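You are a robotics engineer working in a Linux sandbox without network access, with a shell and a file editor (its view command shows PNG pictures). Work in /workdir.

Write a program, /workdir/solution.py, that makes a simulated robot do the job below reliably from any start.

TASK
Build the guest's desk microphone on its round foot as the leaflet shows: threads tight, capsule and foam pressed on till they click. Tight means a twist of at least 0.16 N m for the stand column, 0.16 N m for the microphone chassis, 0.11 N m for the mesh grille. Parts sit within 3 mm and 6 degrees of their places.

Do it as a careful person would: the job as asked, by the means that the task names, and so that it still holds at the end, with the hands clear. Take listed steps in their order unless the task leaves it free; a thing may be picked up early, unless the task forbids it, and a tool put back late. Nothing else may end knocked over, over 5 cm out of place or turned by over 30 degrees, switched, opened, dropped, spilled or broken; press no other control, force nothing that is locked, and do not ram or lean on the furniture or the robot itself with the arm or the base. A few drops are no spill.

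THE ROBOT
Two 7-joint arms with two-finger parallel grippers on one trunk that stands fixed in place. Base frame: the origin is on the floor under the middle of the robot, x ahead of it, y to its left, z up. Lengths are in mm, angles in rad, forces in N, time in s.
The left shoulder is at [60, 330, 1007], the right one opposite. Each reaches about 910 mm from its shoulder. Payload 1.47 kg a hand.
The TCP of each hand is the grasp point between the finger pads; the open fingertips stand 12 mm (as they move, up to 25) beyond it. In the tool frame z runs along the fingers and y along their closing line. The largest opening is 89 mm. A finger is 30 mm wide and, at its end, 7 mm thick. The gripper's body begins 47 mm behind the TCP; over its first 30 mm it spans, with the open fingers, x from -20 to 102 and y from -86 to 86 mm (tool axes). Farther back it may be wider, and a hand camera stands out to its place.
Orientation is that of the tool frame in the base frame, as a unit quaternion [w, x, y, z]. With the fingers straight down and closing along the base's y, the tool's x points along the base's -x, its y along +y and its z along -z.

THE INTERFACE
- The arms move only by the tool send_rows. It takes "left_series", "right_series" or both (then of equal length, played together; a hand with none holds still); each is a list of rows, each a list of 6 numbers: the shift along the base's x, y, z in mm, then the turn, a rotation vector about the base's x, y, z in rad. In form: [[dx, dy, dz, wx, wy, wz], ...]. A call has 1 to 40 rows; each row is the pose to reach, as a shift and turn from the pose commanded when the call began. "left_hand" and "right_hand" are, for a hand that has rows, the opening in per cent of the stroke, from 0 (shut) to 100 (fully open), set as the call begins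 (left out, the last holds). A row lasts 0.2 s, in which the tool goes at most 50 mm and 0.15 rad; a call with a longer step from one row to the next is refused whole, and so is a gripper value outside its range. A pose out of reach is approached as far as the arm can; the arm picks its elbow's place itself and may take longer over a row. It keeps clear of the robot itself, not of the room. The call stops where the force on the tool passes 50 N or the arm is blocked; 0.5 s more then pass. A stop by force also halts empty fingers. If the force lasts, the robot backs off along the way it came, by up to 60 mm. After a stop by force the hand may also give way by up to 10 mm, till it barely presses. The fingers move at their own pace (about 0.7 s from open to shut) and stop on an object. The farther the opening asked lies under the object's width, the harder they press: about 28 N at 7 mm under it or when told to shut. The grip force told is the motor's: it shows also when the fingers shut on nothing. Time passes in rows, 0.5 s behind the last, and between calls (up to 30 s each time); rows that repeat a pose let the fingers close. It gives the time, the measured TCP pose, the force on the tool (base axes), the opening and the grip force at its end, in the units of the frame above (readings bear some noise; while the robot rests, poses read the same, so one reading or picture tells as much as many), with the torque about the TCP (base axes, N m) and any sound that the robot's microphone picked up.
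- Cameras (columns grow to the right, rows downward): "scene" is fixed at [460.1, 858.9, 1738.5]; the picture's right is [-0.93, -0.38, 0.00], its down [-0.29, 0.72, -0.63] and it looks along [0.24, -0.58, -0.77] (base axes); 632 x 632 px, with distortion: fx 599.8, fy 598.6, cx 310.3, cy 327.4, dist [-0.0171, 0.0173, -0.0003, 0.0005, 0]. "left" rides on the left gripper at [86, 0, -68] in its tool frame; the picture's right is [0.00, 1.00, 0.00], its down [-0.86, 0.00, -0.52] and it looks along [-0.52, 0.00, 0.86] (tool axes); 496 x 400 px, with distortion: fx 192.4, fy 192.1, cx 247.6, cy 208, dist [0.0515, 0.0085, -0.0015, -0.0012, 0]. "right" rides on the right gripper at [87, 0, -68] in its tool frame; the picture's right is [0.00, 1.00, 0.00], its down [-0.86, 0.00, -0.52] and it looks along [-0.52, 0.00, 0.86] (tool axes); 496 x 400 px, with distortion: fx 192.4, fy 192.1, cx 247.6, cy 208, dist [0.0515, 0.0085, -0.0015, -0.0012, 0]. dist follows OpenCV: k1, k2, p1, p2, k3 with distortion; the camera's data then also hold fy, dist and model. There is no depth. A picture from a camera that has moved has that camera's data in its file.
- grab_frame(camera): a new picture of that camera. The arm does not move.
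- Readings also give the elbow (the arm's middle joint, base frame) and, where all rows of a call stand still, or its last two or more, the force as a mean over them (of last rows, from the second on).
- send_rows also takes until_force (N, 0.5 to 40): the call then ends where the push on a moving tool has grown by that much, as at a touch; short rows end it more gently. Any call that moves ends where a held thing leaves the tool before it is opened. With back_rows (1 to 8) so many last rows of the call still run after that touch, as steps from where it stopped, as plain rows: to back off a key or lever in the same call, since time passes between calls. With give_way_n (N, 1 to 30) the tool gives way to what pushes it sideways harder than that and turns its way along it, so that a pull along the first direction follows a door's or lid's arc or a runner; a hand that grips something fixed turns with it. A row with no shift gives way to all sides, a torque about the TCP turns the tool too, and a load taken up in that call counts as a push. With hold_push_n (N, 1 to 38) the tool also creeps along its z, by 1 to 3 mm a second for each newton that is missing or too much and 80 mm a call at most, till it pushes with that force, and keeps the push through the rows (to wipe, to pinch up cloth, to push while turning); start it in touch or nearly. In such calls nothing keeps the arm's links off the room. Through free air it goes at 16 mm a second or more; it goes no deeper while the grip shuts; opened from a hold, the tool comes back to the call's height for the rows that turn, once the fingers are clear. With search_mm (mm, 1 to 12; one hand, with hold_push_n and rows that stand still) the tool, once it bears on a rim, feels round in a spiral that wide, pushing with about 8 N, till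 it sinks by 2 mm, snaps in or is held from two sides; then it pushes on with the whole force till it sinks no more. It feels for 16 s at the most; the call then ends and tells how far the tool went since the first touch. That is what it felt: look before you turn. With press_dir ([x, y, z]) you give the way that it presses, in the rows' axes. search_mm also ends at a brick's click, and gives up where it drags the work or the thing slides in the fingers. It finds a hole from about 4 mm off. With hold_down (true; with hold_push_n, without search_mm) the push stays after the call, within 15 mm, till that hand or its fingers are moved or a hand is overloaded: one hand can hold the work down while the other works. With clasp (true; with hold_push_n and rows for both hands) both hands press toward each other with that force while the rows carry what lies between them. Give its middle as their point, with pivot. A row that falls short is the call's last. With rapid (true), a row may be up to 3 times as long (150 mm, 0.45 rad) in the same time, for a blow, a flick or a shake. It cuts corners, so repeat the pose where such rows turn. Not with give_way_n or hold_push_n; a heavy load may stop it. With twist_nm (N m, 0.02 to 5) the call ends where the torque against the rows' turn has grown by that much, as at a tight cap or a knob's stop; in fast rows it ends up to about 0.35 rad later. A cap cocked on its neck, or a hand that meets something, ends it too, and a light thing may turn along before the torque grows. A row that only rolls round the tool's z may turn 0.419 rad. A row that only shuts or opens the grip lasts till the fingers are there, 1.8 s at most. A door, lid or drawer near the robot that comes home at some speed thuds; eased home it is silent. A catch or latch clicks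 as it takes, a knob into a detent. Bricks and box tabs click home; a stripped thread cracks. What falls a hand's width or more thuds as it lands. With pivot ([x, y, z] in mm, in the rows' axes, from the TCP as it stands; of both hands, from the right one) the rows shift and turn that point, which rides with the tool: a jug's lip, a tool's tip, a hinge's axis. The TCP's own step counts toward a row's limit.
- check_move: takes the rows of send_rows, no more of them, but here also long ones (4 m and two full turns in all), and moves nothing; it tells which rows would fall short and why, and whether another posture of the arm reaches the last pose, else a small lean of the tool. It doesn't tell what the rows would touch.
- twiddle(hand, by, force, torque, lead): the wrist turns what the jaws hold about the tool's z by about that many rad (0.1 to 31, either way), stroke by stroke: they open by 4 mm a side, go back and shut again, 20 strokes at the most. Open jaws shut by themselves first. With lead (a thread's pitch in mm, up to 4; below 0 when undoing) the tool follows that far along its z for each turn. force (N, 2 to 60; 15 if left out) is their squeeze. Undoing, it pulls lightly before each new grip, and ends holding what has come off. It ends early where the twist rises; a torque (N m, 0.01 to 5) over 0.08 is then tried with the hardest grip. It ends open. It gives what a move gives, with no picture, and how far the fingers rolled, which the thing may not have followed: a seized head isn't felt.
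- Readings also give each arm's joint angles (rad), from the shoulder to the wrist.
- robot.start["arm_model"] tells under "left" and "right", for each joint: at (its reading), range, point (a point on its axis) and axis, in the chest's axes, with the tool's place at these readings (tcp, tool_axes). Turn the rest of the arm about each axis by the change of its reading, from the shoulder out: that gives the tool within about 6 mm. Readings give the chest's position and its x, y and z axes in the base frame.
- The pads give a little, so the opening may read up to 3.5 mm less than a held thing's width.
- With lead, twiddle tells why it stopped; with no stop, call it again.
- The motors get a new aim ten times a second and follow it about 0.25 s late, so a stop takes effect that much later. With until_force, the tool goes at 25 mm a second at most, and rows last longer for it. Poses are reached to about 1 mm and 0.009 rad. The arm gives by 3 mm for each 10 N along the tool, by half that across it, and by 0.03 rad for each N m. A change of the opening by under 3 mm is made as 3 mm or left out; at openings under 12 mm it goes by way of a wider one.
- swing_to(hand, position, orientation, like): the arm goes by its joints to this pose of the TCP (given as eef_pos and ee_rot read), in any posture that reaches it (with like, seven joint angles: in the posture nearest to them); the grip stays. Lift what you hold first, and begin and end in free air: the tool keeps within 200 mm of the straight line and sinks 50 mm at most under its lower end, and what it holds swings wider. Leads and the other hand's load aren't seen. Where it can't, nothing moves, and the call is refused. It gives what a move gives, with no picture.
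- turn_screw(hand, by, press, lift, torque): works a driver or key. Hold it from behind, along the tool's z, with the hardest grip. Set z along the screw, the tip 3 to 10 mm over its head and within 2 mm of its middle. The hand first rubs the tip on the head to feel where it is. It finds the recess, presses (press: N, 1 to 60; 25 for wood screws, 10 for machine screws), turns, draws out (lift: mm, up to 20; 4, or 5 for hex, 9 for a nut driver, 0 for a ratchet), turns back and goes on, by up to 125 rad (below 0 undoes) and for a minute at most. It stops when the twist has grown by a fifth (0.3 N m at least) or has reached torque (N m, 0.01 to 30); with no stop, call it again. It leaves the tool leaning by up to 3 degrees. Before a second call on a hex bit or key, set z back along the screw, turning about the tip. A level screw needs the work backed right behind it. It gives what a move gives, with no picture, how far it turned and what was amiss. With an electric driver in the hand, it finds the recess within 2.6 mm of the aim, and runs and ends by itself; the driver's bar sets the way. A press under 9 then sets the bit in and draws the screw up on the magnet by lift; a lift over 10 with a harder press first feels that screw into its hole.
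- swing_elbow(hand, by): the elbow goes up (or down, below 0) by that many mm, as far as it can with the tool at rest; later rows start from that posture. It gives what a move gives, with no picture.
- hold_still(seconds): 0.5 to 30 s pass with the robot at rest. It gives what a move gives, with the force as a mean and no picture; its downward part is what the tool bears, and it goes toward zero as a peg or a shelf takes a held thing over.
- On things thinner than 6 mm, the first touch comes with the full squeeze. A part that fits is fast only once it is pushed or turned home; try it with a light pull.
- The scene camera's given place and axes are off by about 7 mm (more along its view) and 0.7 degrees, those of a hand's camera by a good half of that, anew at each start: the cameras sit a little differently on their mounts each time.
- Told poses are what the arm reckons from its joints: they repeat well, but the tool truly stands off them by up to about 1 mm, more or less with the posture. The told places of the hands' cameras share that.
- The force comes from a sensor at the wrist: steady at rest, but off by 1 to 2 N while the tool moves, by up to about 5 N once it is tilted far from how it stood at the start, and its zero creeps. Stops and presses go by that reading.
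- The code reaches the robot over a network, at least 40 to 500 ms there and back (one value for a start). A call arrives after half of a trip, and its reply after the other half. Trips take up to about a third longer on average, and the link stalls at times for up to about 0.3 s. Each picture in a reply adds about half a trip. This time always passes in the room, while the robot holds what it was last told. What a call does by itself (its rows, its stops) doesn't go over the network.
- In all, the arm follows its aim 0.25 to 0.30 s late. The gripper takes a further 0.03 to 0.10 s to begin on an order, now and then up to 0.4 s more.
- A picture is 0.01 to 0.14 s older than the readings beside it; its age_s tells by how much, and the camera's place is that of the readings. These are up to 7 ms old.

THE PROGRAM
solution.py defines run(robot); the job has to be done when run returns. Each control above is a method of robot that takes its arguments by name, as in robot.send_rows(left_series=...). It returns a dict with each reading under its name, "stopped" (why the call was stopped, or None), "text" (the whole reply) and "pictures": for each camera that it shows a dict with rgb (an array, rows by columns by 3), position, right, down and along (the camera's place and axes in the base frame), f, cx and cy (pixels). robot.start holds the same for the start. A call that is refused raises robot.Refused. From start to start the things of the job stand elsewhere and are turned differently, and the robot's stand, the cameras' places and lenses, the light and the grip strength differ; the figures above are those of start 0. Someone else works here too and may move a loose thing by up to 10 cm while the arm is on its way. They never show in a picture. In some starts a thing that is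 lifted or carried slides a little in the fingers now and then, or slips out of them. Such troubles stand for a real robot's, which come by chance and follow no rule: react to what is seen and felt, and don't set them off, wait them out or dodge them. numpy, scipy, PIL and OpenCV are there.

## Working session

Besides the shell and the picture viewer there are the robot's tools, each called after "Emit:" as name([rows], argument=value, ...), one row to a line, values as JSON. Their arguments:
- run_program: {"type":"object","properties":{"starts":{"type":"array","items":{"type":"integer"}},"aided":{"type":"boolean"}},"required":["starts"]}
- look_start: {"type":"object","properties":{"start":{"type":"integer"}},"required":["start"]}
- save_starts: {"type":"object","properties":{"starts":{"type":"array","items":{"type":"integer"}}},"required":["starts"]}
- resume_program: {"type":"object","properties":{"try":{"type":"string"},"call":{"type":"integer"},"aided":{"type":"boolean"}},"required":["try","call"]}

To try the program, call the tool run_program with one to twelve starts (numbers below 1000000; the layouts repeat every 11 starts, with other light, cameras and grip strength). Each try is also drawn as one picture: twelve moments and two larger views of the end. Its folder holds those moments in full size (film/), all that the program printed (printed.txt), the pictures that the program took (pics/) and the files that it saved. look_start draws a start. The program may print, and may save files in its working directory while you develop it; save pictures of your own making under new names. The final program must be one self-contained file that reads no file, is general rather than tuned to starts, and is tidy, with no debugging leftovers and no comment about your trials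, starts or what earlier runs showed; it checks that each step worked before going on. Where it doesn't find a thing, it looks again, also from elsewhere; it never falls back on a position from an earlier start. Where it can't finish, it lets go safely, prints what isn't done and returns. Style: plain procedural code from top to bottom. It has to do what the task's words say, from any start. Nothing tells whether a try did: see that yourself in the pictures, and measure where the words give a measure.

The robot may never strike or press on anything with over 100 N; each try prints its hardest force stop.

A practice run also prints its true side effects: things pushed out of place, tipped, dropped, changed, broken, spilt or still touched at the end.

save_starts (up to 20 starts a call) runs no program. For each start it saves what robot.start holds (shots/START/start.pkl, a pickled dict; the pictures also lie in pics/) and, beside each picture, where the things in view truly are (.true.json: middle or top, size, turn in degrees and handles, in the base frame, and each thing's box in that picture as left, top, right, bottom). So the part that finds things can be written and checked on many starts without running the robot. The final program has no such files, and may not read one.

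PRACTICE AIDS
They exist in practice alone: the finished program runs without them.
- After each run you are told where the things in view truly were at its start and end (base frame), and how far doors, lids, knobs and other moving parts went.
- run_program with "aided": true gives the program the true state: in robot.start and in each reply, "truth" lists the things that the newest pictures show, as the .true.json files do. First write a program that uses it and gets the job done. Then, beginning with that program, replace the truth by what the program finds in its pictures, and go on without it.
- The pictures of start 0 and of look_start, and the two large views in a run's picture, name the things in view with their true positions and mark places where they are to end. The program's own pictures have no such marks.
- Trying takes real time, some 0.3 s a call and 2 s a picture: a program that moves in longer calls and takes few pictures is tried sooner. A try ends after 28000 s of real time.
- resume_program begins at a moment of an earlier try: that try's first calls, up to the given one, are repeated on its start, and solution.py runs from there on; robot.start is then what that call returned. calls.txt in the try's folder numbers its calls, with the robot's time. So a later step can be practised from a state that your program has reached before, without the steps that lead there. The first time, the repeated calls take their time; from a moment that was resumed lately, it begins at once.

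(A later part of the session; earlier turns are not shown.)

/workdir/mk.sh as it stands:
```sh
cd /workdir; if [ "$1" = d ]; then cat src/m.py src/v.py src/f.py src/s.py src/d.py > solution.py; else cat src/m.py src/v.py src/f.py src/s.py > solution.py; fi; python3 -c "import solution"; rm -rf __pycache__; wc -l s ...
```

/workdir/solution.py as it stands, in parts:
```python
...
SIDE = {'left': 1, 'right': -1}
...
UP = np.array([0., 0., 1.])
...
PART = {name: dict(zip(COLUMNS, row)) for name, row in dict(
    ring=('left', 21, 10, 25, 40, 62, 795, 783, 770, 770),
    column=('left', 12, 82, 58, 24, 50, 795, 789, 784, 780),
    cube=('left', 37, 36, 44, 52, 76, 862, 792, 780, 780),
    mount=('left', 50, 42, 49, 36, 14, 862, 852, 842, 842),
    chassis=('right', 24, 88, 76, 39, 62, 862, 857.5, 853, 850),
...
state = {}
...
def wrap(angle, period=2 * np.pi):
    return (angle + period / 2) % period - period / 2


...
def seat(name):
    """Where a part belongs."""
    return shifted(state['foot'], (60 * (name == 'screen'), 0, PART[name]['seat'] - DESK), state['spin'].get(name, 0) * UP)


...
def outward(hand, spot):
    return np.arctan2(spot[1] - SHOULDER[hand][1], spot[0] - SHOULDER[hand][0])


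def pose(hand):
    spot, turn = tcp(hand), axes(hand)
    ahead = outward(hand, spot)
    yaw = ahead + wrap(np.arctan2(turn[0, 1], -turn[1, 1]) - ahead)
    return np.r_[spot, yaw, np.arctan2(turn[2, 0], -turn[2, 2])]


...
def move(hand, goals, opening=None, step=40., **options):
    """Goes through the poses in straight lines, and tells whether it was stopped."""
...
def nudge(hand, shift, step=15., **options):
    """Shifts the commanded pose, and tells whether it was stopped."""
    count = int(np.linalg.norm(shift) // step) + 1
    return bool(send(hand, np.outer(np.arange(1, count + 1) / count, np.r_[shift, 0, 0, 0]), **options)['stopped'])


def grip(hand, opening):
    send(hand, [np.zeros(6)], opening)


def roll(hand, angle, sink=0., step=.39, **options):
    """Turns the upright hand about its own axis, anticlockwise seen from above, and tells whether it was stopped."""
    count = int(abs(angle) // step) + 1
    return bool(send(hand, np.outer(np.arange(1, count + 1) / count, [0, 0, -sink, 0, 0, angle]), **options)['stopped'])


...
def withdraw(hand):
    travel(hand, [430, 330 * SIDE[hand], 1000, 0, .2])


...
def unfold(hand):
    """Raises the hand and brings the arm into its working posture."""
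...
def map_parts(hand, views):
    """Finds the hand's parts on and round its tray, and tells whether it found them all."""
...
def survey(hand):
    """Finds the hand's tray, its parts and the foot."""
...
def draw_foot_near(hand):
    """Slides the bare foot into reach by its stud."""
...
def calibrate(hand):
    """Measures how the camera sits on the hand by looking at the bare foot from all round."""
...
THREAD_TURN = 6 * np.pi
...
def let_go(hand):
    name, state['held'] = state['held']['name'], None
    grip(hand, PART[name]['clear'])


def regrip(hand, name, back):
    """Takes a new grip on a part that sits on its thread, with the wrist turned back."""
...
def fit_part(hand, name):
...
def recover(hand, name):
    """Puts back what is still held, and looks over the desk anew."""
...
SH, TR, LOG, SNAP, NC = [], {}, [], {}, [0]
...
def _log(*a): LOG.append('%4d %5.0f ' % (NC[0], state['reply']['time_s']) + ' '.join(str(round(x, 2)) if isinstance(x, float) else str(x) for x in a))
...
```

Emit:
run_program(starts=[35,36,37,40,41,42,44], aided=true)

```text
start 35: the program ran to its end; ended at 471 s after 360 calls; force stops 0; side effects: none; picture: runs/020_start35/film.png
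truly, at the start (base frame, mm): damper ring middle [534.0, 164.0, 759.0], turned -85.0 degrees; logo cube middle [516.0, 373.0, 772.0], turned -85.0 degrees; shock mount middle [614.0, 341.0, 775.0], turned -85.0 degrees; preamp board middle [524.0, -373.0, 781.0], turned -94.0 degrees; body sleeve middle [530.0, -274.0, 786.0], turned -94.0 degrees; pop screen middle [649.0, 166.0, 868.0], turned -85.0 degrees; stand column middle [525.0, 269.0, 795.0], turned -85.0 degrees; microphone chassis middle [538.0, -174.0, 798.0], turned -94.0 degrees; microphone capsule middle [638.0, -182.0, 769.0], turned -94.0 degrees; mesh grille middle [630.0, -281.0, 779.0], turned -94.0 degrees; foam windscreen middle [622.0, -381.0, 781.0], turned -94.0 degrees; microphone parts tray middle [580.0, -277.0, 758.0], turned -94.0 degrees; stand parts tray middle [579.0, 278.0, 762.0], turned -85.0 degrees; host boom swivel middle [764.0, -187.0, 847.0], turned to -0.0 degrees (shut 0.0, open 40.0); binder clip middle [760.0, -290.0, 758.0], turned -70.0 degrees; guest boom swivel middle [754.0, 171.0, 847.0], turned to -0.0 degrees (shut 0.0, open 40.0)
truly, at the end (base frame, mm): damper ring middle [534.0, 164.0, 759.0], turned -85.0 degrees; logo cube middle [516.0, 373.0, 772.0], turned -85.0 degrees; shock mount middle [614.0, 341.0, 775.0], turned -85.0 degrees; preamp board middle [524.0, -373.0, 781.0], turned -94.0 degrees; body sleeve middle [530.0, -274.0, 786.0], turned -94.0 degrees; pop screen middle [649.0, 167.0, 868.0], turned -85.0 degrees; stand column middle [621.0, 0.0, 821.0], turned -25.0 degrees; microphone chassis middle [621.0, 0.0, 894.0], turned -73.0 degrees; microphone capsule middle [638.0, -182.0, 769.0], turned -94.0 degrees; mesh grille middle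 [621.0, 0.0, 959.0], turned -15.0 degrees; foam windscreen middle [622.0, -381.0, 781.0], turned -94.0 degrees; round stand foot middle [621.0, 0.0, 772.0], turned -91.0 degrees; guest boom swivel middle [754.0, 171.0, 847.0], turned to -0.0 degrees (shut 0.0, open 40.0); host boom swivel middle [764.0, -187.0, 847.0], turned to -0.0 degrees (shut 0.0, open 40.0); stand parts tray middle [579.0, 278.0, 762.0], turned -85.0 degrees; index card middle [780.0, 0.0, 750.0], its own corners [[739.0, 61.0, 750.0], [745.0, -66.0, 750.0], [821.0, -62.0, 750.0], [815.0, 65.0, 750.0]], 100% lying open
truly, parts that move: host boom swivel turns from 0 (shut) to 40 (open) degrees: -0 at the start, -0 to -0 on the way, -0 at the end; guest boom swivel turns from 0 (shut) to 40 (open) degrees: -0 at the start, -0 to -0 on the way, -0 at the end; dial turns from 0 (shut) to 355 (open) degrees: 0 at the start, 0 to 0 on the way, 0 at the end; guest fader slides from 0 (shut) to 60 (open) mm: 60 at the start, 60 to 60 on the way, 60 at the end; guest mute button slides from 0 (shut) to 2 (open) mm: -0 at the start, -0 to -0 on the way, -0 at the end
The microphone is built.

start 36: the program ran to its end; ended at 445 s after 306 calls; force stops 0; side effects: none; picture: runs/020_start36/film.png
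truly, at the start (base frame, mm): damper ring middle [576.0, 193.0, 759.0], turned -94.0 degrees; logo cube middle [592.0, 402.0, 772.0], turned -94.0 degrees; shock mount middle [684.0, 355.0, 775.0], turned -94.0 degrees; preamp board middle [579.0, -397.0, 781.0], turned -84.0 degrees; body sleeve middle [566.0, -298.0, 786.0], turned -84.0 degrees; pop screen middle [690.0, 177.0, 868.0], turned -94.0 degrees; stand column middle [584.0, 298.0, 795.0], turned -94.0 degrees; microphone chassis middle [556.0, -198.0, 798.0], turned -84.0 degrees; microphone capsule middle [655.0, -188.0, 769.0], turned -84.0 degrees; mesh grille middle [666.0, -287.0, 779.0], turned -84.0 degrees; foam windscreen middle [676.0, -386.0, 781.0], turned -84.0 degrees; music fader middle [580.0, -735.0, 788.0], slid to 0.0 (shut 0.0, open 60.0); stand parts tray middle [639.0, 298.0, 762.0], turned -94.0 degrees; guest fader middle [640.0, -635.0, 788.0], slid to 60.0 (shut 0.0, open 60.0); round stand foot middle [670.0, 0.0, 772.0], turned -90.0 degrees; host fader middle [640.0, -685.0, 788.0], slid to 60.0 (shut 0.0, open 60.0)
truly, at the end (base frame, mm): damper ring middle [616.0, -1.0, 775.0], turned -35.0 degrees; logo cube middle [592.0, 402.0, 772.0], turned -94.0 degrees; shock mount middle [616.0, -1.0, 863.0], turned -93.0 degrees; preamp board middle [579.0, -397.0, 781.0], turned -84.0 degrees; body sleeve middle [566.0, -298.0, 786.0], turned -84.0 degrees; pop screen middle [690.0, 177.0, 868.0], turned -94.0 degrees; stand column middle [617.0, -1.0, 821.0], turned -139.0 degrees; microphone chassis middle [617.0, -1.0, 894.0], turned -96.0 degrees; microphone capsule middle [655.0, -188.0, 769.0], turned -84.0 degrees; mesh grille middle [666.0, -287.0, 779.0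], turned -84.0 degrees; round stand foot middle [617.0, -1.0, 772.0], turned -90.0 degrees; guest boom swivel middle [804.0, 171.0, 847.0], turned to -0.0 degrees (shut 0.0, open 40.0); stand parts tray middle [639.0, 298.0, 762.0], turned -94.0 degrees; host boom swivel middle [814.0, -187.0, 847.0], turned to -0.0 degrees (shut 0.0, open 40.0); index card middle [830.0, 0.0, 750.0], its own corners [[789.0, 61.0, 750.0], [795.0, -65.0, 750.0], [871.0, -61.0, 750.0], [865.0, 65.0, 750.0]], 100% lying open; microphone parts tray middle [616.0, -292.0, 758.0], turned -84.0 degrees
truly, parts that move: music fader slides from 0 (shut) to 60 (open) mm: 0 at the start, 0 to 0 on the way, 0 at the end; guest fader slides from 0 (shut) to 60 (open) mm: 60 at the start, 60 to 60 on the way, 60 at the end; host fader slides from 0 (shut) to 60 (open) mm: 60 at the start, 60 to 60 on the way, 60 at the end; dial turns from 0 (shut) to 355 (open) degrees: 0 at the start, 0 to 0 on the way, 0 at the end; guest boom swivel turns from 0 (shut) to 40 (open) degrees: -0 at the start, -0 to -0 on the way, -0 at the end; guest mute button slides from 0 (shut) to 2 (open) mm: -0 at the start, -0 to -0 on the way, -0 at the end; host boom swivel turns from 0 (shut) to 40 (open) degrees: -0 at the start, -0 to -0 on the way, -0 at the end; guest gain knob turns from 0 (shut) to 270 (open) degrees: 135 at the start, 135 to 135 on the way, 135 at the end
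The microphone is built.

start 37: the program ran to its end; ended at 330 s after 121 calls; force stops 0; side effects: none; picture: runs/020_start37/film.png
truly, at the start (base frame, mm): damper ring middle [635.0, 113.0, 759.0], turned -89.0 degrees; logo cube middle [633.0, 323.0, 772.0], turned -89.0 degrees; shock mount middle [728.0, 284.0, 775.0], turned -89.0 degrees; preamp board middle [611.0, -454.0, 781.0], turned -88.0 degrees; body sleeve middle [606.0, -354.0, 786.0], turned -88.0 degrees; pop screen middle [750.0, 107.0, 868.0], turned -89.0 degrees; stand column middle [634.0, 218.0, 795.0], turned -89.0 degrees; microphone chassis middle [603.0, -254.0, 798.0], turned -88.0 degrees; microphone capsule middle [703.0, -251.0, 769.0], turned -88.0 degrees; mesh grille middle [706.0, -351.0, 779.0], turned -88.0 degrees; foam windscreen middle [709.0, -451.0, 781.0], turned -88.0 degrees; stand parts tray middle [689.0, 224.0, 762.0], turned -89.0 degrees; round stand foot middle [720.0, -50.0, 772.0], turned -90.0 degrees
truly, at the end (base frame, mm): damper ring middle [635.0, 113.0, 759.0], turned -89.0 degrees; logo cube middle [633.0, 323.0, 772.0], turned -89.0 degrees; shock mount middle [728.0, 284.0, 775.0], turned -89.0 degrees; preamp board middle [611.0, -454.0, 781.0], turned -88.0 degrees; body sleeve middle [606.0, -354.0, 786.0], turned -88.0 degrees; pop screen middle [716.0, -114.0, 884.0], turned -90.0 degrees; stand column middle [634.0, 218.0, 795.0], turned -89.0 degrees; microphone chassis middle [603.0, -254.0, 798.0], turned -88.0 degrees; microphone capsule middle [703.0, -251.0, 769.0], turned -88.0 degrees; mesh grille middle [706.0, -351.0, 779.0], turned -88.0 degrees; host boom swivel middle [864.0, -237.0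, 847.0], turned to -0.0 degrees (shut 0.0, open 40.0); microphone parts tray middle [656.0, -352.0, 758.0], turned -88.0 degrees; round stand foot middle [716.0, -50.0, 772.0], turned -90.0 degrees; binder clip middle [860.0, -340.0, 758.0], turned -70.0 degrees; index card middle [880.0, -50.0, 750.0], its own corners [[839.0, 11.0, 750.0], [845.0, -116.0, 750.0], [921.0, -112.0, 750.0], [915.0, 15.0, 750.0]], 100% lying open; pen middle [930.0, -410.0, 755.0], turned -86.0 degrees
truly, parts that move: dial turns from 0 (shut) to 355 (open) degrees: 0 at the start, 0 to 0 on the way, 0 at the end; host boom swivel turns from 0 (shut) to 40 (open) degrees: -0 at the start, -0 to -0 on the way, -0 at the end; guest boom swivel turns from 0 (shut) to 40 (open) degrees: -0 at the start, -0 to -0 on the way, -0 at the end; guest fader slides from 0 (shut) to 60 (open) mm: 60 at the start, 60 to 60 on the way, 60 at the end
The microphone is built.

start 40: the program ran to its end; ended at 314 s after 119 calls; force stops 0; side effects: none; picture: runs/020_start40/film.png
truly, at the start (base frame, mm): damper ring middle [506.0, 204.0, 759.0], turned -91.0 degrees; logo cube middle [508.0, 414.0, 772.0], turned -91.0 degrees; shock mount middle [602.0, 373.0, 775.0], turned -91.0 degrees; preamp board middle [508.0, -350.0, 781.0], turned -96.0 degrees; body sleeve middle [517.0, -250.0, 786.0], turned -96.0 degrees; pop screen middle [620.0, 196.0, 868.0], turned -91.0 degrees; stand column middle [507.0, 309.0, 795.0], turned -91.0 degrees; microphone chassis middle [527.0, -151.0, 798.0], turned -96.0 degrees; microphone capsule middle [627.0, -161.0, 769.0], turned -96.0 degrees; mesh grille middle [616.0, -260.0, 779.0], turned -96.0 degrees; foam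 windscreen middle [606.0, -360.0, 781.0], turned -96.0 degrees; guest boom swivel middle [754.0, 221.0, 847.0], turned to -0.0 degrees (shut 0.0, open 40.0); stand parts tray middle [562.0, 313.0, 762.0], turned -91.0 degrees; sticky notes middle [780.0, 335.0, 755.0], turned -84.0 degrees; highlighter middle [752.0, 469.0, 758.0], turned 8.0 degrees; round stand foot middle [620.0, 50.0, 772.0], turned -90.0 degrees
truly, at the end (base frame, mm): damper ring middle [505.0, 204.0, 759.0], turned -91.0 degrees; logo cube middle [508.0, 414.0, 772.0], turned -91.0 degrees; shock mount middle [602.0, 373.0, 775.0], turned -91.0 degrees; preamp board middle [508.0, -350.0, 781.0], turned -96.0 degrees; body sleeve middle [517.0, -250.0, 786.0], turned -96.0 degrees; pop screen middle [622.0, -14.0, 884.0], turned -91.0 degrees; stand column middle [507.0, 309.0, 795.0], turned -91.0 degrees; microphone chassis middle [527.0, -151.0, 798.0], turned -96.0 degrees; microphone capsule middle [627.0, -161.0, 769.0], turned -96.0 degrees; mesh grille middle [616.0, -260.0, 779.0], turned -96.0 degrees; foam windscreen middle [606.0, -360.0, 781.0], turned -96.0 degrees; host boom swivel middle [764.0, -137.0, 847.0], turned to -0.0 degrees (shut 0.0, open 40.0); microphone parts tray middle [567.0, -255.0, 758.0], turned -96.0 degrees; binder clip middle [760.0, -240.0, 758.0], turned -70.0 degrees; round stand foot middle [624.0, 48.0, 772.0], turned -91.0 degrees; index card middle [780.0, 50.0, 750.0], its own corners [[739.0, 111.0, 750.0], [745.0, -16.0, 750.0], [821.0, -12.0, 750.0], [815.0, 115.0, 750.0]], 100% lying open
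truly, parts that move: guest boom swivel turns from 0 (shut) to 40 (open) degrees: -0 at the start, -0 to -0 on the way, -0 at the end; guest fader slides from 0 (shut) to 60 (open) mm: 60 at the start, 60 to 60 on the way, 60 at the end; guest mute button slides from 0 (shut) to 2 (open) mm: -0 at the start, -0 to -0 on the way, -0 at the end; guest gain knob turns from 0 (shut) to 270 (open) degrees: 135 at the start, 135 to 135 on the way, 135 at the end; host boom swivel turns from 0 (shut) to 40 (open) degrees: -0 at the start, -0 to -0 on the way, -0 at the end
The microphone is built.

start 41: the program ran to its end; ended at 419 s after 239 calls; force stops 0; side effects: none; picture: runs/020_start41/film.png
truly, at the start (base frame, mm): damper ring middle [570.0, 240.0, 759.0], turned -95.0 degrees; logo cube middle [589.0, 449.0, 772.0], turned -95.0 degrees; shock mount middle [680.0, 400.0, 775.0], turned -95.0 degrees; preamp board middle [576.0, -337.0, 781.0], turned -85.0 degrees; body sleeve middle [565.0, -238.0, 786.0], turned -85.0 degrees; pop screen middle [684.0, 222.0, 868.0], turned -95.0 degrees; stand column middle [579.0, 344.0, 795.0], turned -95.0 degrees; microphone chassis middle [556.0, -138.0, 798.0], turned -85.0 degrees; microphone capsule middle [656.0, -129.0, 769.0], turned -85.0 degrees; mesh grille middle [665.0, -229.0, 779.0], turned -85.0 degrees; foam windscreen middle [674.0, -328.0, 781.0], turned -85.0 degrees; microphone parts tray middle [615.0, -233.0, 758.0], turned -85.0 degrees; round stand foot middle [670.0, 50.0, 772.0], turned -90.0 degrees; stand parts tray middle [635.0, 344.0, 762.0], turned -95.0 degrees; host boom swivel middle [814.0, -137.0, 847.0], turned to -0.0 degrees (shut 0.0, open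 40.0)
truly, at the end (base frame, mm): damper ring middle [583.0, 147.0, 755.0], turned -29.0 degrees; logo cube middle [653.0, 304.0, 777.0], turned -126.0 degrees; shock mount middle [667.0, 217.0, 780.0], turned -121.0 degrees; preamp board middle [604.0, -306.0, 755.0], turned -172.0 degrees; body sleeve middle [569.0, -151.0, 786.0], turned -81.0 degrees; pop screen middle [669.0, 151.0, 873.0], turned -125.0 degrees; stand column middle [625.0, 274.0, 799.0], turned -134.0 degrees; microphone chassis middle [567.0, -50.0, 799.0], turned -73.0 degrees; microphone capsule middle [652.0, -186.0, 771.0], turned -39.0 degrees; mesh grille middle [741.0, -35.0, 774.0], turned -174.0 degrees; foam windscreen middle [653.0, -187.0, 781.0], turned -71.0 degrees; round stand foot middle [587.0, 49.0, 772.0], turned -90.0 degrees; host boom swivel middle [814.0, -137.0, 847.0], turned to -0.0 degrees (shut 0.0, open 40.0); microphone parts tray middle [617.0, -233.0, 758.0], turned -84.0 degrees; stand parts tray middle [697.0, 287.0, 768.0], turned -125.0 degrees; binder clip middle [810.0, -240.0, 758.0], turned -70.0 degrees
truly, parts that move: host boom swivel turns from 0 (shut) to 40 (open) degrees: -0 at the start, -0 to -0 on the way, -0 at the end; guest boom swivel turns from 0 (shut) to 40 (open) degrees: -0 at the start, -0 to -0 on the way, -0 at the end; guest fader slides from 0 (shut) to 60 (open) mm: 60 at the start, 60 to 60 on the way, 60 at the end; guest mute button slides from 0 (shut) to 2 (open) mm: -0 at the start, -0 to -0 on the way, -0 at the end; host fader slides from 0 (shut) to 60 (open) mm: 60 at the start, 60 to 60 on the way, 60 at the end; dial turns from 0 (shut) to 355 (open) degrees: 0 at the start, 0 to 0 on the way, 0 at the end
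The microphone is built.

start 42: the program ran to its end; ended at 355 s after 236 calls; force stops 0; side effects: none; picture: runs/020_start42/film.png
truly, at the start (base frame, mm): damper ring middle [563.0, 117.0, 759.0], turned -94.0 degrees; logo cube middle [579.0, 326.0, 772.0], turned -94.0 degrees; shock mount middle [670.0, 279.0, 775.0], turned -94.0 degrees; preamp board middle [563.0, -419.0, 781.0], turned -88.0 degrees; body sleeve middle [559.0, -319.0, 786.0], turned -88.0 degrees; pop screen middle [677.0, 101.0, 868.0], turned -94.0 degrees; stand column middle [571.0, 222.0, 795.0], turned -94.0 degrees; microphone chassis middle [556.0, -219.0, 798.0], turned -88.0 degrees; microphone capsule middle [656.0, -216.0, 769.0], turned -88.0 degrees; mesh grille middle [659.0, -316.0, 779.0], turned -88.0 degrees; foam windscreen middle [662.0, -416.0, 781.0], turned -88.0 degrees; microphone parts tray middle [609.0, -317.0, 758.0], turned -88.0 degrees; stand parts tray middle [626.0, 223.0, 762.0], turned -94.0 degrees
truly, at the end (base frame, mm): damper ring middle [604.0, 11.0, 775.0], turned -52.0 degrees; logo cube middle [591.0, 130.0, 784.0], turned -128.0 degrees; shock mount middle [671.0, 138.0, 779.0], turned -94.0 degrees; preamp board middle [604.0, -285.0, 765.0], turned 25.0 degrees; body sleeve middle [594.0, -180.0, 790.0], turned -85.0 degrees; pop screen middle [678.0, 59.0, 868.0], turned -102.0 degrees; stand column middle [583.0, 84.0, 766.0], turned 1.0 degrees; microphone chassis middle [591.0, -249.0, 775.0], turned 143.0 degrees; microphone capsule middle [656.0, -216.0, 769.0], turned -88.0 degrees; mesh grille middle [886.0, -110.0, 775.0], turned -106.0 degrees; foam windscreen middle [652.0, -320.0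, 781.0], turned -59.0 degrees; round stand foot middle [626.0, -47.0, 772.0], turned -90.0 degrees; host boom swivel middle [814.0, -237.0, 847.0], turned to -0.0 degrees (shut 0.0, open 40.0); stand parts tray middle [643.0, 194.0, 762.0], turned -102.0 degrees; guest boom swivel middle [804.0, 121.0, 847.0], turned to -0.0 degrees (shut 0.0, open 40.0); microphone parts tray middle [609.0, -317.0, 758.0], turned -88.0 degrees
truly, parts that move: dial turns from 0 (shut) to 355 (open) degrees: 0 at the start, 0 to 0 on the way, 0 at the end; host boom swivel turns from 0 (shut) to 40 (open) degrees: -0 at the start, -0 to -0 on the way, -0 at the end; guest fader slides from 0 (shut) to 60 (open) mm: 60 at the start, 60 to 60 on the way, 60 at the end; guest boom swivel turns from 0 (shut) to 40 (open) degrees: -0 at the start, -0 to -0 on the way, -0 at the end; guest mute button slides from 0 (shut) to 2 (open) mm: -0 at the start, -0 to -0 on the way, -0 at the end
The microphone is built.

start 44: the program ran to its end; ended at 401 s after 219 calls; force stops 0; side effects: none; picture: runs/020_start44/film.png
truly, at the start (base frame, mm): damper ring middle [583.0, 150.0, 759.0], turned -87.0 degrees; logo cube middle [572.0, 360.0, 772.0], turned -87.0 degrees; shock mount middle [669.0, 325.0, 775.0], turned -87.0 degrees; preamp board middle [580.0, -376.0, 781.0], turned -95.0 degrees; body sleeve middle [587.0, -276.0, 786.0], turned -95.0 degrees; pop screen middle [698.0, 149.0, 868.0], turned -87.0 degrees; stand column middle [577.0, 255.0, 795.0], turned -87.0 degrees; microphone chassis middle [596.0, -177.0, 798.0], turned -95.0 degrees; microphone capsule middle [695.0, -185.0, 769.0], turned -95.0 degrees; mesh grille middle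 [687.0, -285.0, 779.0], turned -95.0 degrees; foam windscreen middle [679.0, -384.0, 781.0], turned -95.0 degrees; music fader middle [580.0, -735.0, 788.0], slid to 0.0 (shut 0.0, open 60.0); stand parts tray middle [632.0, 263.0, 762.0], turned -87.0 degrees; guest fader middle [640.0, -635.0, 788.0], slid to 60.0 (shut 0.0, open 60.0); host fader middle [640.0, -685.0, 788.0], slid to 60.0 (shut 0.0, open 60.0); guest mute button middle [672.0, -635.0, 783.0], slid to -0.0 (shut 0.0, open 2.0)
truly, at the end (base frame, mm): damper ring middle [598.0, 111.0, 761.0], turned -90.0 degrees; logo cube middle [623.0, 112.0, 785.0], turned -110.0 degrees; shock mount middle [735.0, 267.0, 783.0], turned -106.0 degrees; preamp board middle [582.0, -178.0, 761.0], turned -105.0 degrees; body sleeve middle [588.0, -274.0, 786.0], turned -100.0 degrees; pop screen middle [617.0, 223.0, 768.0], turned -177.0 degrees; stand column middle [673.0, 80.0, 777.0], turned -9.0 degrees; microphone chassis middle [605.0, -96.0, 800.0], turned -92.0 degrees; microphone capsule middle [850.0, 40.0, 768.0], turned -158.0 degrees; mesh grille middle [824.0, -30.0, 774.0], turned 170.0 degrees; foam windscreen middle [668.0, -305.0, 781.0], turned -92.0 degrees; round stand foot middle [622.0, -5.0, 772.0], turned -91.0 degrees; host boom swivel middle [814.0, -187.0, 847.0], turned to -0.0 degrees (shut 0.0, open 40.0); microphone parts tray middle [638.0, -281.0, 758.0], turned -95.0 degrees; stand parts tray middle [683.0, 228.0, 768.0], turned -106.0 degrees; guest boom swivel middle [804.0, 171.0, 847.0], turned to 0.0 degrees (shut 0.0, open 40.0)
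truly, parts that move: music fader slides from 0 (shut) to 60 (open) mm: 0 at the start, 0 to 0 on the way, 0 at the end; guest fader slides from 0 (shut) to 60 (open) mm: 60 at the start, 60 to 60 on the way, 60 at the end; host fader slides from 0 (shut) to 60 (open) mm: 60 at the start, 60 to 60 on the way, 60 at the end; guest mute button slides from 0 (shut) to 2 (open) mm: -0 at the start, -0 to -0 on the way, -0 at the end; dial turns from 0 (shut) to 355 (open) degrees: 0 at the start, 0 to 0 on the way, 0 at the end; host boom swivel turns from 0 (shut) to 40 (open) degrees: -0 at the start, -0 to -0 on the way, -0 at the end; guest boom swivel turns from 0 (shut) to 40 (open) degrees: -0 at the start, -0 to -0 on the way, 0 at the end; guest gain knob turns from 0 (shut) to 270 (open) degrees: 135 at the start, 135 to 135 on the way, 135 at the end
The microphone is built.
```

```bash
cd /workdir; for d in runs/020*; do echo "-- $d"; grep -E "NOTE|lowered|Error" $d/log.txt | cut -c12- | sed 's/NOTE //; s/<screen //g; s/ y-9[01]//g'; done
```

```text
-- runs/020_start35
lowered [-0.3 -0.3  5.3] <column 0 0 z784 y-24 t0> False
column -2:4(90,-2,85,F7) -1:3 0:7 2:8 3:9 5:10(90,5,85,F7) 6:10 7:13 9:13 10:15 12:15(90,12,85,F7) 13:17 15:8 16:19 17:21 18:22(90,18,85,F7) 20:22 21:22 23:23 24:26 24:23(90,24,85,F7) 24:26 24:26 24:21 24:21 24:21(90,24,85,F3) 24:22 24:27 24:27 24:28 24:32(90,24,85,F4) 24:33 24:31 24:30 24:27 24:21(90,24,85,F4) 24:22 24:16 24:24 24:27 24:22(90,24,85,F4) 24:30 24:33 24:31 25:31 25:28(90,25,85,F5) 25:27 25:26 25:24 25:24 25:22(90,25,85,F4) 25:21 25:27 25:27 25:31 25:33(90,25,85,F3) 25:35 25:31 25:28 25:26
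lowered [0.8 1.2 5.8] <chassis 0 0 z854 y-73 t0> False
chassis 46:5(90,25,85,F7) 48:6 49:7 51:9 52:10 53:10(90,25,85,F7) 55:11 56:14 57:14 59:15 60:17(90,25,85,F7) 61:18 63:19 64:20 66:21 67:22(90,25,85,F7) 68:23 70:22 71:23 73:31 73:45(90,25,85,F7) 73:57 73:51 73:65 73:49 73:51(90,25,85,F6) 73:50 73:44 73:46 73:43 73:41(90,25,85,F5) 73:35 73:31 73:28 73:30 73:28(90,25,85,F5) 73:23 73:19 73:17 73:13 73:11(90,25,85,F5) 73:9 73:6 73:6 73:3 73:3(90,25,85,F3) 73:-13 73:-8 73:-12 73:-14 73:-17(90,25,85,F3) 73:-18 41:-7 41:-2 41:-3 41:-3(90,4,85,F2) 41:-2 41:-1 41:2 41:5
lowered [-0.4 -0.   2.9] <grille 0 0 z937 y17 t0> False
grille -45:2(90,4,41,F7) -43:2 -42:3 -40:4 -39:5 -38:5(90,4,41,F7) -36:7 -35:7 -34:8 -32:8 -31:9(90,5,42,F7) -29:10 -28:11 -27:9 -25:11 -24:11(90,7,45,F7) -23:12 -21:11 -20:12 -18:12 -17:14(90,10,48,F7) -16:13 -14:14 -13:14 -12:14 -10:15(90,11,49,F7) -9:15 -7:16 -6:18 -5:18 -4:17(90,16,55,F7) -2:19 -1:20 1:20 2:20 3:19(90,19,61,F7) 5:20 6:21 7:21 8:20 9:20(90,21,67,F6) 11:22 12:21 13:17 14:20 15:26(90,25,73,F7) 15:24 15:40 15:49 15:67 15:72(91,25,73,F6) 15:61 15:56 15:56 15:50 15:52(91,25,73,F6) 15:44 15:52 15:42 15:52
-- runs/020_start36
lowered [-0.1 -0.3  0.1] <ring -1 0 z770 y-33 t0> False
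lowered [ 0.6 -0.9  5.3] <column 0 0 z784 t0> False
column 64:2(90,64,94,F6) 66:1 67:2 69:2 70:2 72:1(90,72,94,F6) 73:2 75:2 76:2 77:2 79:3(90,79,94,F5) 80:2 82:2 83:2 84:2 86:2(90,86,94,F5) 87:2 89:2 90:2 92:-1 93:2(90,93,94,F6) 94:2 96:2 97:2 99:2 100:2(90,100,94,F5) 101:2 103:2 104:1 106:2 107:2(90,107,94,F6) 109:3 110:2 111:2 113:3 115:3(90,115,94,F6) 116:3 117:2 118:4 120:4 121:6(90,121,94,F6) 123:8 124:12 126:10 127:12 128:16(90,128,94,F6) 129:22 129:18 129:18 130:20 130:25(90,130,94,F5) 130:25 130:28 131:25 131:31 131:33(90,131,94,F4) 132:35 132:30 133:27 133:24
lowered [ 0.7 -0.4 -0.9] <mount 0 -1 z842 y-86 t0> False
lowered [1.1 0.3 4.3] <chassis 0 0 z854 y-72 t0> False
chassis 47:2(90,133,86,F7) 48:2 50:1 51:1 53:1 54:2(90,133,86,F8) 55:2 57:1 58:2 59:1 61:1(90,133,86,F7) 62:-1 64:3 65:-4 67:3 68:4(90,133,86,F7) 70:2 71:5 72:4 74:8 75:4(90,133,87,F7) 77:6 78:7 79:7 81:7 82:9(90,135,89,F8) 84:10 85:9 86:12 88:11 89:16(90,137,92,F7) 90:14 91:20 92:20 93:26 94:31(90,138,94,F7) 96:37 97:33 98:36
-0.02 [2.5 0.1 0.8] -90.0 -139.0 -96.0 -99.0
-0.02 [ 2.4 -0.4  0.6] -90.0 -139.0 -98.0 -100.0
-0.02 [ 2.8 -0.5  0.5] -90.0 -139.0 -99.0 -102.0
-0.02 [ 2.7 -0.9  1. ] -90.0 -139.0 -100.0 -102.0
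-0.02 [ 1.9 -2.2  1.4] -90.0 -139.0 -101.0 -103.0
0.02 [3.2 1.2 0.6] -90.0 -139.0 -101.0 -103.0
0.02 [2.9 0.4 0.6] -90.0 -139.0 -100.0 -103.0
0.02 [3.8 2.  0.9] -90.0 -139.0 -99.0 -102.0
0.02 [2.6 0.  0.7] -90.0 -139.0 -98.0 -101.0
0.02 [3.7 2.6 0.5] -90.0 -139.0 -97.0 -100.0
0.02 [3.5 1.8 0.5] -90.0 -139.0 -96.0 -98.0
0.02 [2.8 1.2 0.6] -90.0 -139.0 -95.0 -98.0
0.02 [3.6 2.6 0.6] -90.0 -139.0 -93.0 -96.0
-- runs/020_start37
lowered [ 1.8  0.3 -0.1] -1 -60 z770 t1> False
0 0 12.5 [-0.7 -0.4 -0.1] -1 -60 z770 t1> 0 -60 z770 t0> 0 -60 z770 t0>
0 0 17 [ 0.4 -0.4  1.2] 0 -60 z771 t0> 0 -60 z770 t0> 0 -60 z770 t0>
0 -3 12.5 [0.5 0.5 1.1] 0 -60 z770 t0> 0 -60 z770 t0> 0 -57 z770 t2>
0 1 12.5 [-1.6  0.2 -1.8] 0 -59 z770 t0> 0 -58 z770 t1> 0 -58 z770 t1>
1.5 0 12.5 [ 1.1  1.8 -0.2] 1 -59 z772 t0> 0 -58 z770 t1> 0 -57 z770 t2>
-1.5 0 12.5 [-0.7 -0.8 -1.2] -1 -60 z770 t0> 0 -61 z770 t0> 0 -58 z770 t1>
0 0 12.5 [0.3 0.9 0.3] 0 -60 z771 t0> 0 -60 z770 t0> 0 -64 z770 t2>
0 0 17 [-0.8  0.2  0.6] 0 -59 z770 t0> 0 -62 z770 t1> 0 -64 z770 t2>
0 -64 z770 t2>
-- runs/020_start40
lowered [-0.5 -0.1  0.2] -1 -60 z770 t0> False
0 0 12.5 [-0.1  0.  -0.1] -1 -60 z770 t0> -1 -61 z770 t1> -1 -65 z770 t3>
0 0 17 [ 0.6 -0.2  0.5] 0 -61 z771 t0> -1 -63 z770 t1> -1 -63 z770 t1>
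0 -3 12.5 [0.1 0.1 0.2] -1 -60 z770 t0> -1 -60 z770 t0> -1 -60 z770 t0>
0 1 12.5 [ 0.   0.7 -1. ] -1 -61 z770 t0> -1 -60 z770 t0> -1 -60 z770 t0>
1.5 0 12.5 [-0.2  1.3  0.7] -2 -60 z772 t0> -1 -60 z770 t0> -1 -60 z770 t0>
-1.5 0 12.5 [ 0.5 -2.3 -0.3] -1 -61 z770 t1> -2 -61 z770 t0> -2 -62 z770 t1>
0 0 12.5 [0.  0.  0.2] -2 -61 z770 t0> -2 -60 z770 t0> -2 -60 z770 t0>
0 0 17 [ 0.1 -0.3  0.1] -1 -61 z770 t0> -2 -62 z770 t1> -2 -62 z770 t1>
-2 -62 z770 t1>
-- runs/020_start41
drop <ring -7 94 z807 y-62 t0> <ring 0 100 z750 y-41 t0>
drop <column -6 249 z803 y-95 t1> <column -7 248 z754 y-103 t0>
drop <cube 2 288 z823 y-94 t0> <cube 1 287 z754 y-96 t0>
drop <mount 57 219 z831 t1> <mount 61 189 z756 y-100 t4>
drop <chassis -17 -105 z844 y-80 t0> <chassis -20 -99 z749 y-74 t19>
drop <board -7 -314 z831 y-84 t0> <board 17 -355 z754 y-172 t90>
drop <sleeve -15 -206 z845 y-85 t0> <sleeve -18 -200 z754 y-81 t0>
drop <capsule 32 -81 z886 y-85 t0> <capsule 63 -235 z751 y-71 t98>
drop <grille 31 -106 z911 y-60 t0> <grille 154 -84 z745 y-174 t90>
drop <foam 58 -244 z872 y-71 t0> <foam 66 -236 z754 y-71 t0>
-- runs/020_start42
drop <ring -23 61 z807 y-57 t0> <ring -22 57 z770 y-52 t0>
drop <column -42 204 z803 y-94 t1> <column -42 204 z754 y-104 t0>
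drop <cube -24 192 z838 y-93 t1> <cube -24 179 z754 y-115 t37>
drop <mount 46 187 z828 y-97 t1> <mount 42 179 z761 y-94 t11>
drop <chassis -40 -97 z844 y-82 t0> <chassis -35 -201 z736 y143 t97>
drop <board -42 -254 z850 y-89 t0> <board -26 -232 z754 y21 t68>
drop <sleeve -31 -126 z883 y-88 t0> <sleeve -32 -133 z754 y-85 t13>
capsule it does not stay in one place
drop <grille 20 -171 z867 y-79 t1> <grille 260 -63 z750 y-106 t1>
drop <foam 27 -276 z851 y-62 t0> <foam 26 -273 z754 y-59 t0>
-- runs/020_start44
drop <ring -34 131 z803 y-77 t1> <ring -34 130 z754 y-72 t0>
drop <column -15 90 z807 y-86 t0> <column 65 80 z758 y26 t94>
drop <cube 14 141 z847 y-98 t2> <cube 1 117 z757 y-110 t26>
mount it does not stay in one place
drop <chassis -18 -114 z835 y-87 t0> <chassis -16 -90 z750 y-97 t30>
drop <board -18 -176 z881 y-92 t0> <board -40 -173 z754 y-105 t102>
sleeve it slipped out of the fingers
drop <capsule 33 -81 z888 y-94 t0> <capsule 228 45 z743 y-158 t99>
drop <grille 27 -111 z908 y-94 t0> <grille 202 -25 z746 y170 t90>
drop <foam 46 -299 z843 y-94 t1> <foam 46 -300 z754 y-92 t0>
```

```bash
cd /workdir; for s in 35 36; do sed -n '/===== chassis/,/NOTE/p' runs/020_start$s/log.txt | grep -E "lower/|screw_down/roll r ([2-9]|1[0-9])|bear" | sed 's/ q \[[^]]*\]//; s/\[.stopped.*//; s/fit_part.//; s/<mount.*//' | cut -c6-135; echo; done;  sed -n '/===== column/,/NOTE/p' runs/020_start36/log.txt | grep -E "lower/|screw_down/roll l ([2-9]|1[0-9])|bear" | sed 's/\[.stopped.*//; s/fit_part.//; s/<mount.*//' | cut -c6-150;  sed -n '/NOTE chassis/,$p' runs/020_start36/log.txt | grep " \.  r 1" | sed 's/ q \[[^]]*\]//' | cut -c20-120
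```

```text
  236    . lower/move r 3 [621.5  -0.6 940.1] F [ 0.1 -0.4 -0.5] 0.01 w 38.9 <chassis 0 -1 z864 y-73 t0>  
  237    . lower/nudge r 2 [621.8  -0.4 932.9] F [ 0.1  0.5 -0.1] 0.0 w 38.9 <chassis 0 -1 z856 y-73 t0>  
  238    . lower/nudge r 8 [621.9   0.4 930. ] F [0.3 0.5 0.5] 0.0 w 38.9 <chassis 0 0 z854 y-73 t0>  
  239    . screw_down/roll r 7 [620.   -1.5 929.7] F [-5.1 -3.1  2.3] 0.0 w 38.9 <chassis 1 0 z853 y152 t0>  
  247    . screw_down/roll r 9 [620.9  -0.  929.5] F [-3.1  0.7  1. ] 0.02 w 38.9 <chassis 1 0 z852 y-29 t0>  
  255    . screw_down/roll r 9 [620.8  -0.3 928.9] F [-1.7  1.4  0.5] -0.01 w 38.9 <chassis 1 0 z852 y151 t0>  
  262    . screw_down/roll r 9 [620.7  -0.2 928.5] F [-0.6  1.1  0.6] -0.01 w 38.9 <chassis 0 0 z851 y-29 t0>  
  269    . screw_down/roll r 9 [621.   -0.3 927.7] F [-3.4 -0.9  1.3] 0.02 w 38.9 <chassis 0 0 z851 y151 t0>  
  276    . screw_down/roll r 9 [620.7  -0.7 927.5] F [-4.5 -1.5  1.5] 0.03 w 39.1 <chassis 0 0 z850 y-29 t0>  
  290    . screw_down/bear/nudge r 1 [621.1  -0.  927.5] F [-2.2  1.2  4.5] 0.03 w 39.1 <chassis 0 0 z850 y-45 t0> 
  291    . screw_down/bear/nudge r 1 [621.1  -0.  927.5] F [-2.3  0.8  7.3] 0.04 w 39.1 <chassis 0 0 z850 y-45 t0> 

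  321    . lower/move r 7 [616.1  -2.3 941.6] F [ 0.3  0.4 -0.4] 0.0 w 38.7 <chassis -1 -1 z864 y-72 t1>  
  323    . lower/settle/nudge r 1 [615.3  -1.4 941.5] F [ 0.1  0.7 -0.6] 0.0 w 38.7 <chassis -2 0 z864 y-72 t1>  
  324    . lower/nudge r 2 [614.7  -0.4 939. ] F [-0.2  0.6  1. ] -0.01 w 38.7 <chassis -2 1 z862 y-72 t1>  
  325    . lower/nudge r 1 [614.6  -0.7 943.6] F [-0.1  0.5 -0.7] -0.01 w 38.7 <chassis -2 0 z866 y-72 t0>  
  326    . lower/settle/nudge r 1 [615.9  -1.5 943.3] F [-0.1  0.5 -0.5] -0.01 w 38.7 <chassis -1 0 z866 y-72 t1>  
  327    . lower/nudge r 2 [616.3  -1.4 935.4] F [-0.3  0.5 -0.5] -0.01 w 38.7 <chassis -1 0 z858 y-72 t0>  
  328    . lower/nudge r 8 [616.6  -1.2 930.7] F [ 0.4  0.8 -1. ] -0.01 w 38.7 <chassis 0 0 z854 y-72 t0>  
  330    . screw_down/roll r 7 [616.7  -1.2 930.3] F [ 3.5  3.  -2.4] 0.01 w 38.7 <chassis 0 0 z853 y151 t0>  
  338    . screw_down/roll r 9 [617.1  -0.9 930.1] F [2.8 3.5 0.5] 0.03 w 38.7 <chassis 0 0 z852 y-29 t0>  
  346    . screw_down/roll r 9 [617.   -1.  929.5] F [2.9 2.5 0.6] 0.01 w 39.3 <chassis 0 0 z852 y151 t0>  
  353    . screw_down/roll r 9 [616.6  -1.1 928.8] F [2.6 2.3 0.8] 0.01 w 39.3 <chassis 0 0 z851 y-29 t0>  
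  361    . screw_down/roll r 9 [616.7  -1.2 928.8] F [2.7 2.4 0.8] 0.01 w 39.3 <chassis 0 0 z851 y150 t0>  
  369    . screw_down/roll r 9 [616.8  -1.2 927.9] F [2.8 2.8 0.7] 0.01 w 39.3 <chassis 0 0 z850 y-30 t0>  
  382    . screw_down/bear/nudge r 1 [616.2  -1.9 927.9] F [-1.4 -0.5  5.2] 0.02 w 39.3 <chassis 0 0 z850 y-45 t0> 
  383    . screw_down/bear/nudge r 1 [616.2  -1.9 927.9] F [-1.7 -0.6  6.5] 0.0 w 39.3 <chassis 0 0 z850 y-45 t0> 
  384    . screw_down/bear/nudge r 1 [616.2  -1.9 927.9] F [-1.9 -1.1  7.8] 0.01 w 39.3 <chassis 0 0 z850 y-45 t0> 

  150    . lower/move l 3 [616.6  -0.4 855.8] F [ 0.2  0.  -0.4] 0.0 w 24.1 q [-0.8  1.3 -0.6] <column 0 1 z798 y-91 t0>  
  151    . lower/nudge l 3 [616.8   0.1 851.9] F [ 0.  -0.1  0.8] 0.01 w 24.1 q [-0.8  1.3 -0.6] <column 0 1 z794 y-91 t0>  
  153    . lower/nudge l 1 [616.9   0.1 856.8] F [-0.1 -0.1 -0.6] 0.0 w 24.1 q [-0.8  1.3 -0.6] <column 0 1 z799 y-91 t0>  
  154    . lower/settle/nudge l 1 [617.    0.1 856.6] F [-0.1 -0.2 -0.6] 0.0 w 24.1 q [-0.8  1.3 -0.6] <column 0 1 z799 y-91 t0>  
  155    . lower/settle/nudge l 1 [616.1  -0.6 856.2] F [ 0.   0.  -0.6] 0.0 w 24.1 q [-0.8  1.3 -0.6] <column -1 1 z798 y-91 t0>  
  156    . lower/nudge l 3 [616.3  -1.1 847.6] F [ 0.1 -0.6 -0.6] 0.01 w 24.1 q [-0.8  1.3 -0.6] <column -1 0 z790 y-91 t0>  
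  157    . lower/nudge l 8 [617.1  -1.5 842.4] F [ 0.3 -0.7 -1.8] 0.0 w 24.1 q [-0.8  1.3 -0.6] <column 0 0 z784 y-91 t0>  
  159    . screw_down/roll l 5 [616.2  -0.6 842. ] F [-0.5 -0.2 -2.7] -0.02 w 24.1 q [-1.   1.4 -2.1] <column 0 0 z784 y177 t0>  
  166    . screw_down/roll l 13 [616.   -0.6 840.6] F [ 0.5 -0.7  0.1] -0.02 w 24.1 q [-1.   1.3 -2.1] <column 0 0 z783 y-109 t0>  
  177    . screw_down/roll l 13 [616.2  -0.4 840. ] F [-3.9  2.4  0.2] 0.01 w 24.1 q [-1.   1.3 -2.1] <column 0 0 z782 y-36 t0>  
  187    . screw_down/roll l 13 [617.   -0.6 839.8] F [-0.4 -0.4  0.4] -0.02 w 24.1 q [-1.   1.3 -2.1] <column 0 0 z780 y36 t0>  
  196    . screw_down/roll l 5 [616.8  -1.  839. ] F [-0.3  0.1  0.2] -0.02 w 24.1 q [-0.6  1.2  1. ] <column 0 0 z780 y-63 t0>  
  202    . screw_down/bear/nudge l 1 [616.8  -1.  839.1] F [-2.2  1.6  4.8] -0.03 w 24.1 q [-0.6  1.2  1. ] <column 0 0 z780 y-63 t0>  
  203    . screw_down/bear/nudge l 1 [616.8  -1.  839.1] F [-2.7  2.1  6.3] -0.02 w 24.1 q [-0.6  1.2  1. ] <column 0 0 z780 y-63 t0>  
1 [570.3   2.9 900.8] F [2.5 0.1 0.8] 0.23 w 6.4 <mount 0 0 z842 y-96 t0>  
1 [570.1   4.  900.9] F [ 2.4 -0.4  0.6] 0.18 w 6.4 <mount 0 0 z842 y-98 t0>  
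1 [570.4   4.9 900.6] F [ 2.8 -0.5  0.5] 0.18 w 6.4 <mount 0 0 z842 y-99 t0>  
1 [570.6   5.4 900.8] F [ 2.7 -0.9  1. ] 0.27 w 6.4 <mount 0 0 z842 y-100 t0>  
1 [570.6   6.6 900.8] F [ 1.9 -2.2  1.4] 0.2 w 6.4 <mount 0 0 z842 y-101 t0>  
1 [570.6   6.5 900.8] F [3.2 1.2 0.6] -0.1 w 6.4 <mount 0 0 z842 y-101 t0>  
1 [570.6   6.1 900.8] F [2.9 0.4 0.6] -0.17 w 6.4 <mount 0 0 z842 y-100 t0>  
1 [570.3   5.  900.6] F [3.8 2.  0.9] -0.16 w 6.4 <mount 0 0 z842 y-99 t0>  
1 [570.1   4.7 900.8] F [2.6 0.  0.7] -0.23 w 6.4 <mount 0 0 z842 y-98 t0>  
1 [570.    3.2 900.7] F [3.7 2.6 0.5] -0.15 w 6.4 <mount 0 0 z842 y-97 t0>  
1 [570.    2.2 900.6] F [3.5 1.8 0.5] -0.14 w 6.4 <mount 0 0 z842 y-96 t0>  
1 [569.9   1.7 900.8] F [2.8 1.2 0.6] -0.22 w 6.4 <mount -1 0 z842 y-95 t0>  
1 [569.8   0.3 901.2] F [3.6 2.6 0.6] -0.15 w 6.4 <mount -1 0 z842 y-93 t0>  
```

```bash
cd /workdir
cat > w/x4.py <<'E'
def bear(hand, zero, push):
    for _ in range(4):
        miss = push - (state['reply'][hand + '_ft_force'][2] - zero)
        if abs(miss) < 2: break
        nudge(hand, -miss / 2.5 * UP)
CFG = {}
def screw_down(hand, name):
    ahead = outward(hand, seat(name)[1])
    if abs(pose(hand)[4]) > .03:
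        _log('NOTE pitched'); let_go(hand); move(hand, np.r_[seat(name)[1][:2], PART[name]['touch'] + PART[name]['grip'], pose(hand)[3], 0]); regrip(hand, name, 0)
    def room(needed):
        if pose(hand)[3] - needed < ahead - 2.6:
            regrip(hand, name, np.pi if name == 'chassis' else ahead + 2.2 - pose(hand)[3])
        return pose(hand)[3] - ahead + 2.6
    below = dict(column='foot', chassis='column', grille='chassis')[name]
    rel = lambda: TR[below]['yaw'] - TR[name]['yaw']
    r0, b0, m0 = rel(), TR[below]['yaw'], TR[dict(column='ring', chassis='mount', grille='sleeve')[name]]['yaw']
    if CFG['push']: bear(hand, -1, CFG['push'])
    left = THREAD_TURN - .6
    while left > .05:
        stroke = min(left, room(min(left, 1)))
        roll(hand, -stroke, .2 * stroke); left -= stroke
    room(2)
    grip(hand, PART[name]['held'] + 10); [grip(hand, None) for _ in range(3)]; fz = state['reply'][hand + '_ft_force'][2]
    grip(hand, 0); bear(hand, fz, 8)
    lim = .27 if name == 'column' else .48
    for sign, count in (1, 70), (-1, 24), (1, 40):
        felt = [0.] * 8; o = []
        for k in range(count):
            roll(hand, -.03 * sign); felt.append(state['reply'][hand + '_torque'][2])
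            o.append('%d:%d' % (wrap(rel() - r0, 360), 100 * felt[-1]) + ('(%d,%d)' % (b0 - TR[below]['yaw'], m0 - TR[dict(column='ring', chassis='mount', grille='sleeve')[name]]['yaw']) if k % 6 == 5 else ''))
            if np.mean(felt[-2:]) > lim: break
        _log('NOTE', name, sign, *o)
    grip(hand, PART[name]['clear'])
def build():
    for hand in SIDE: unfold(hand)
    views = {'left': survey('left')}; withdraw('left'); views['right'] = survey('right')
    under, CFG['push'] = {534: (1, 0), 576: (0, 0), 635: (1, 6), 614: (0, 6)}[int(round(TR['ring']['centre'][0]))]
    _log('NOTE', under, CFG)
    draw_foot_near('right'); calibrate('right'); withdraw('right'); calibrate('left')
    for hand in SIDE: map_parts(hand, views[hand])
    for name in ('ring column mount chassis sleeve grille' if under else 'column chassis').split():
        if name == 'chassis': withdraw('left')
        for _ in range(2):
            try: fit_part(PART[name]['hand'], name); state['built'].append(name); break
            except Trouble as e: _log('NOTE', e); recover(PART[name]['hand'], name)
E
sh mk.sh d; cat w/x4.py >> solution.py; python3 -c "import solution"
```

```text
1215 solution.py
```

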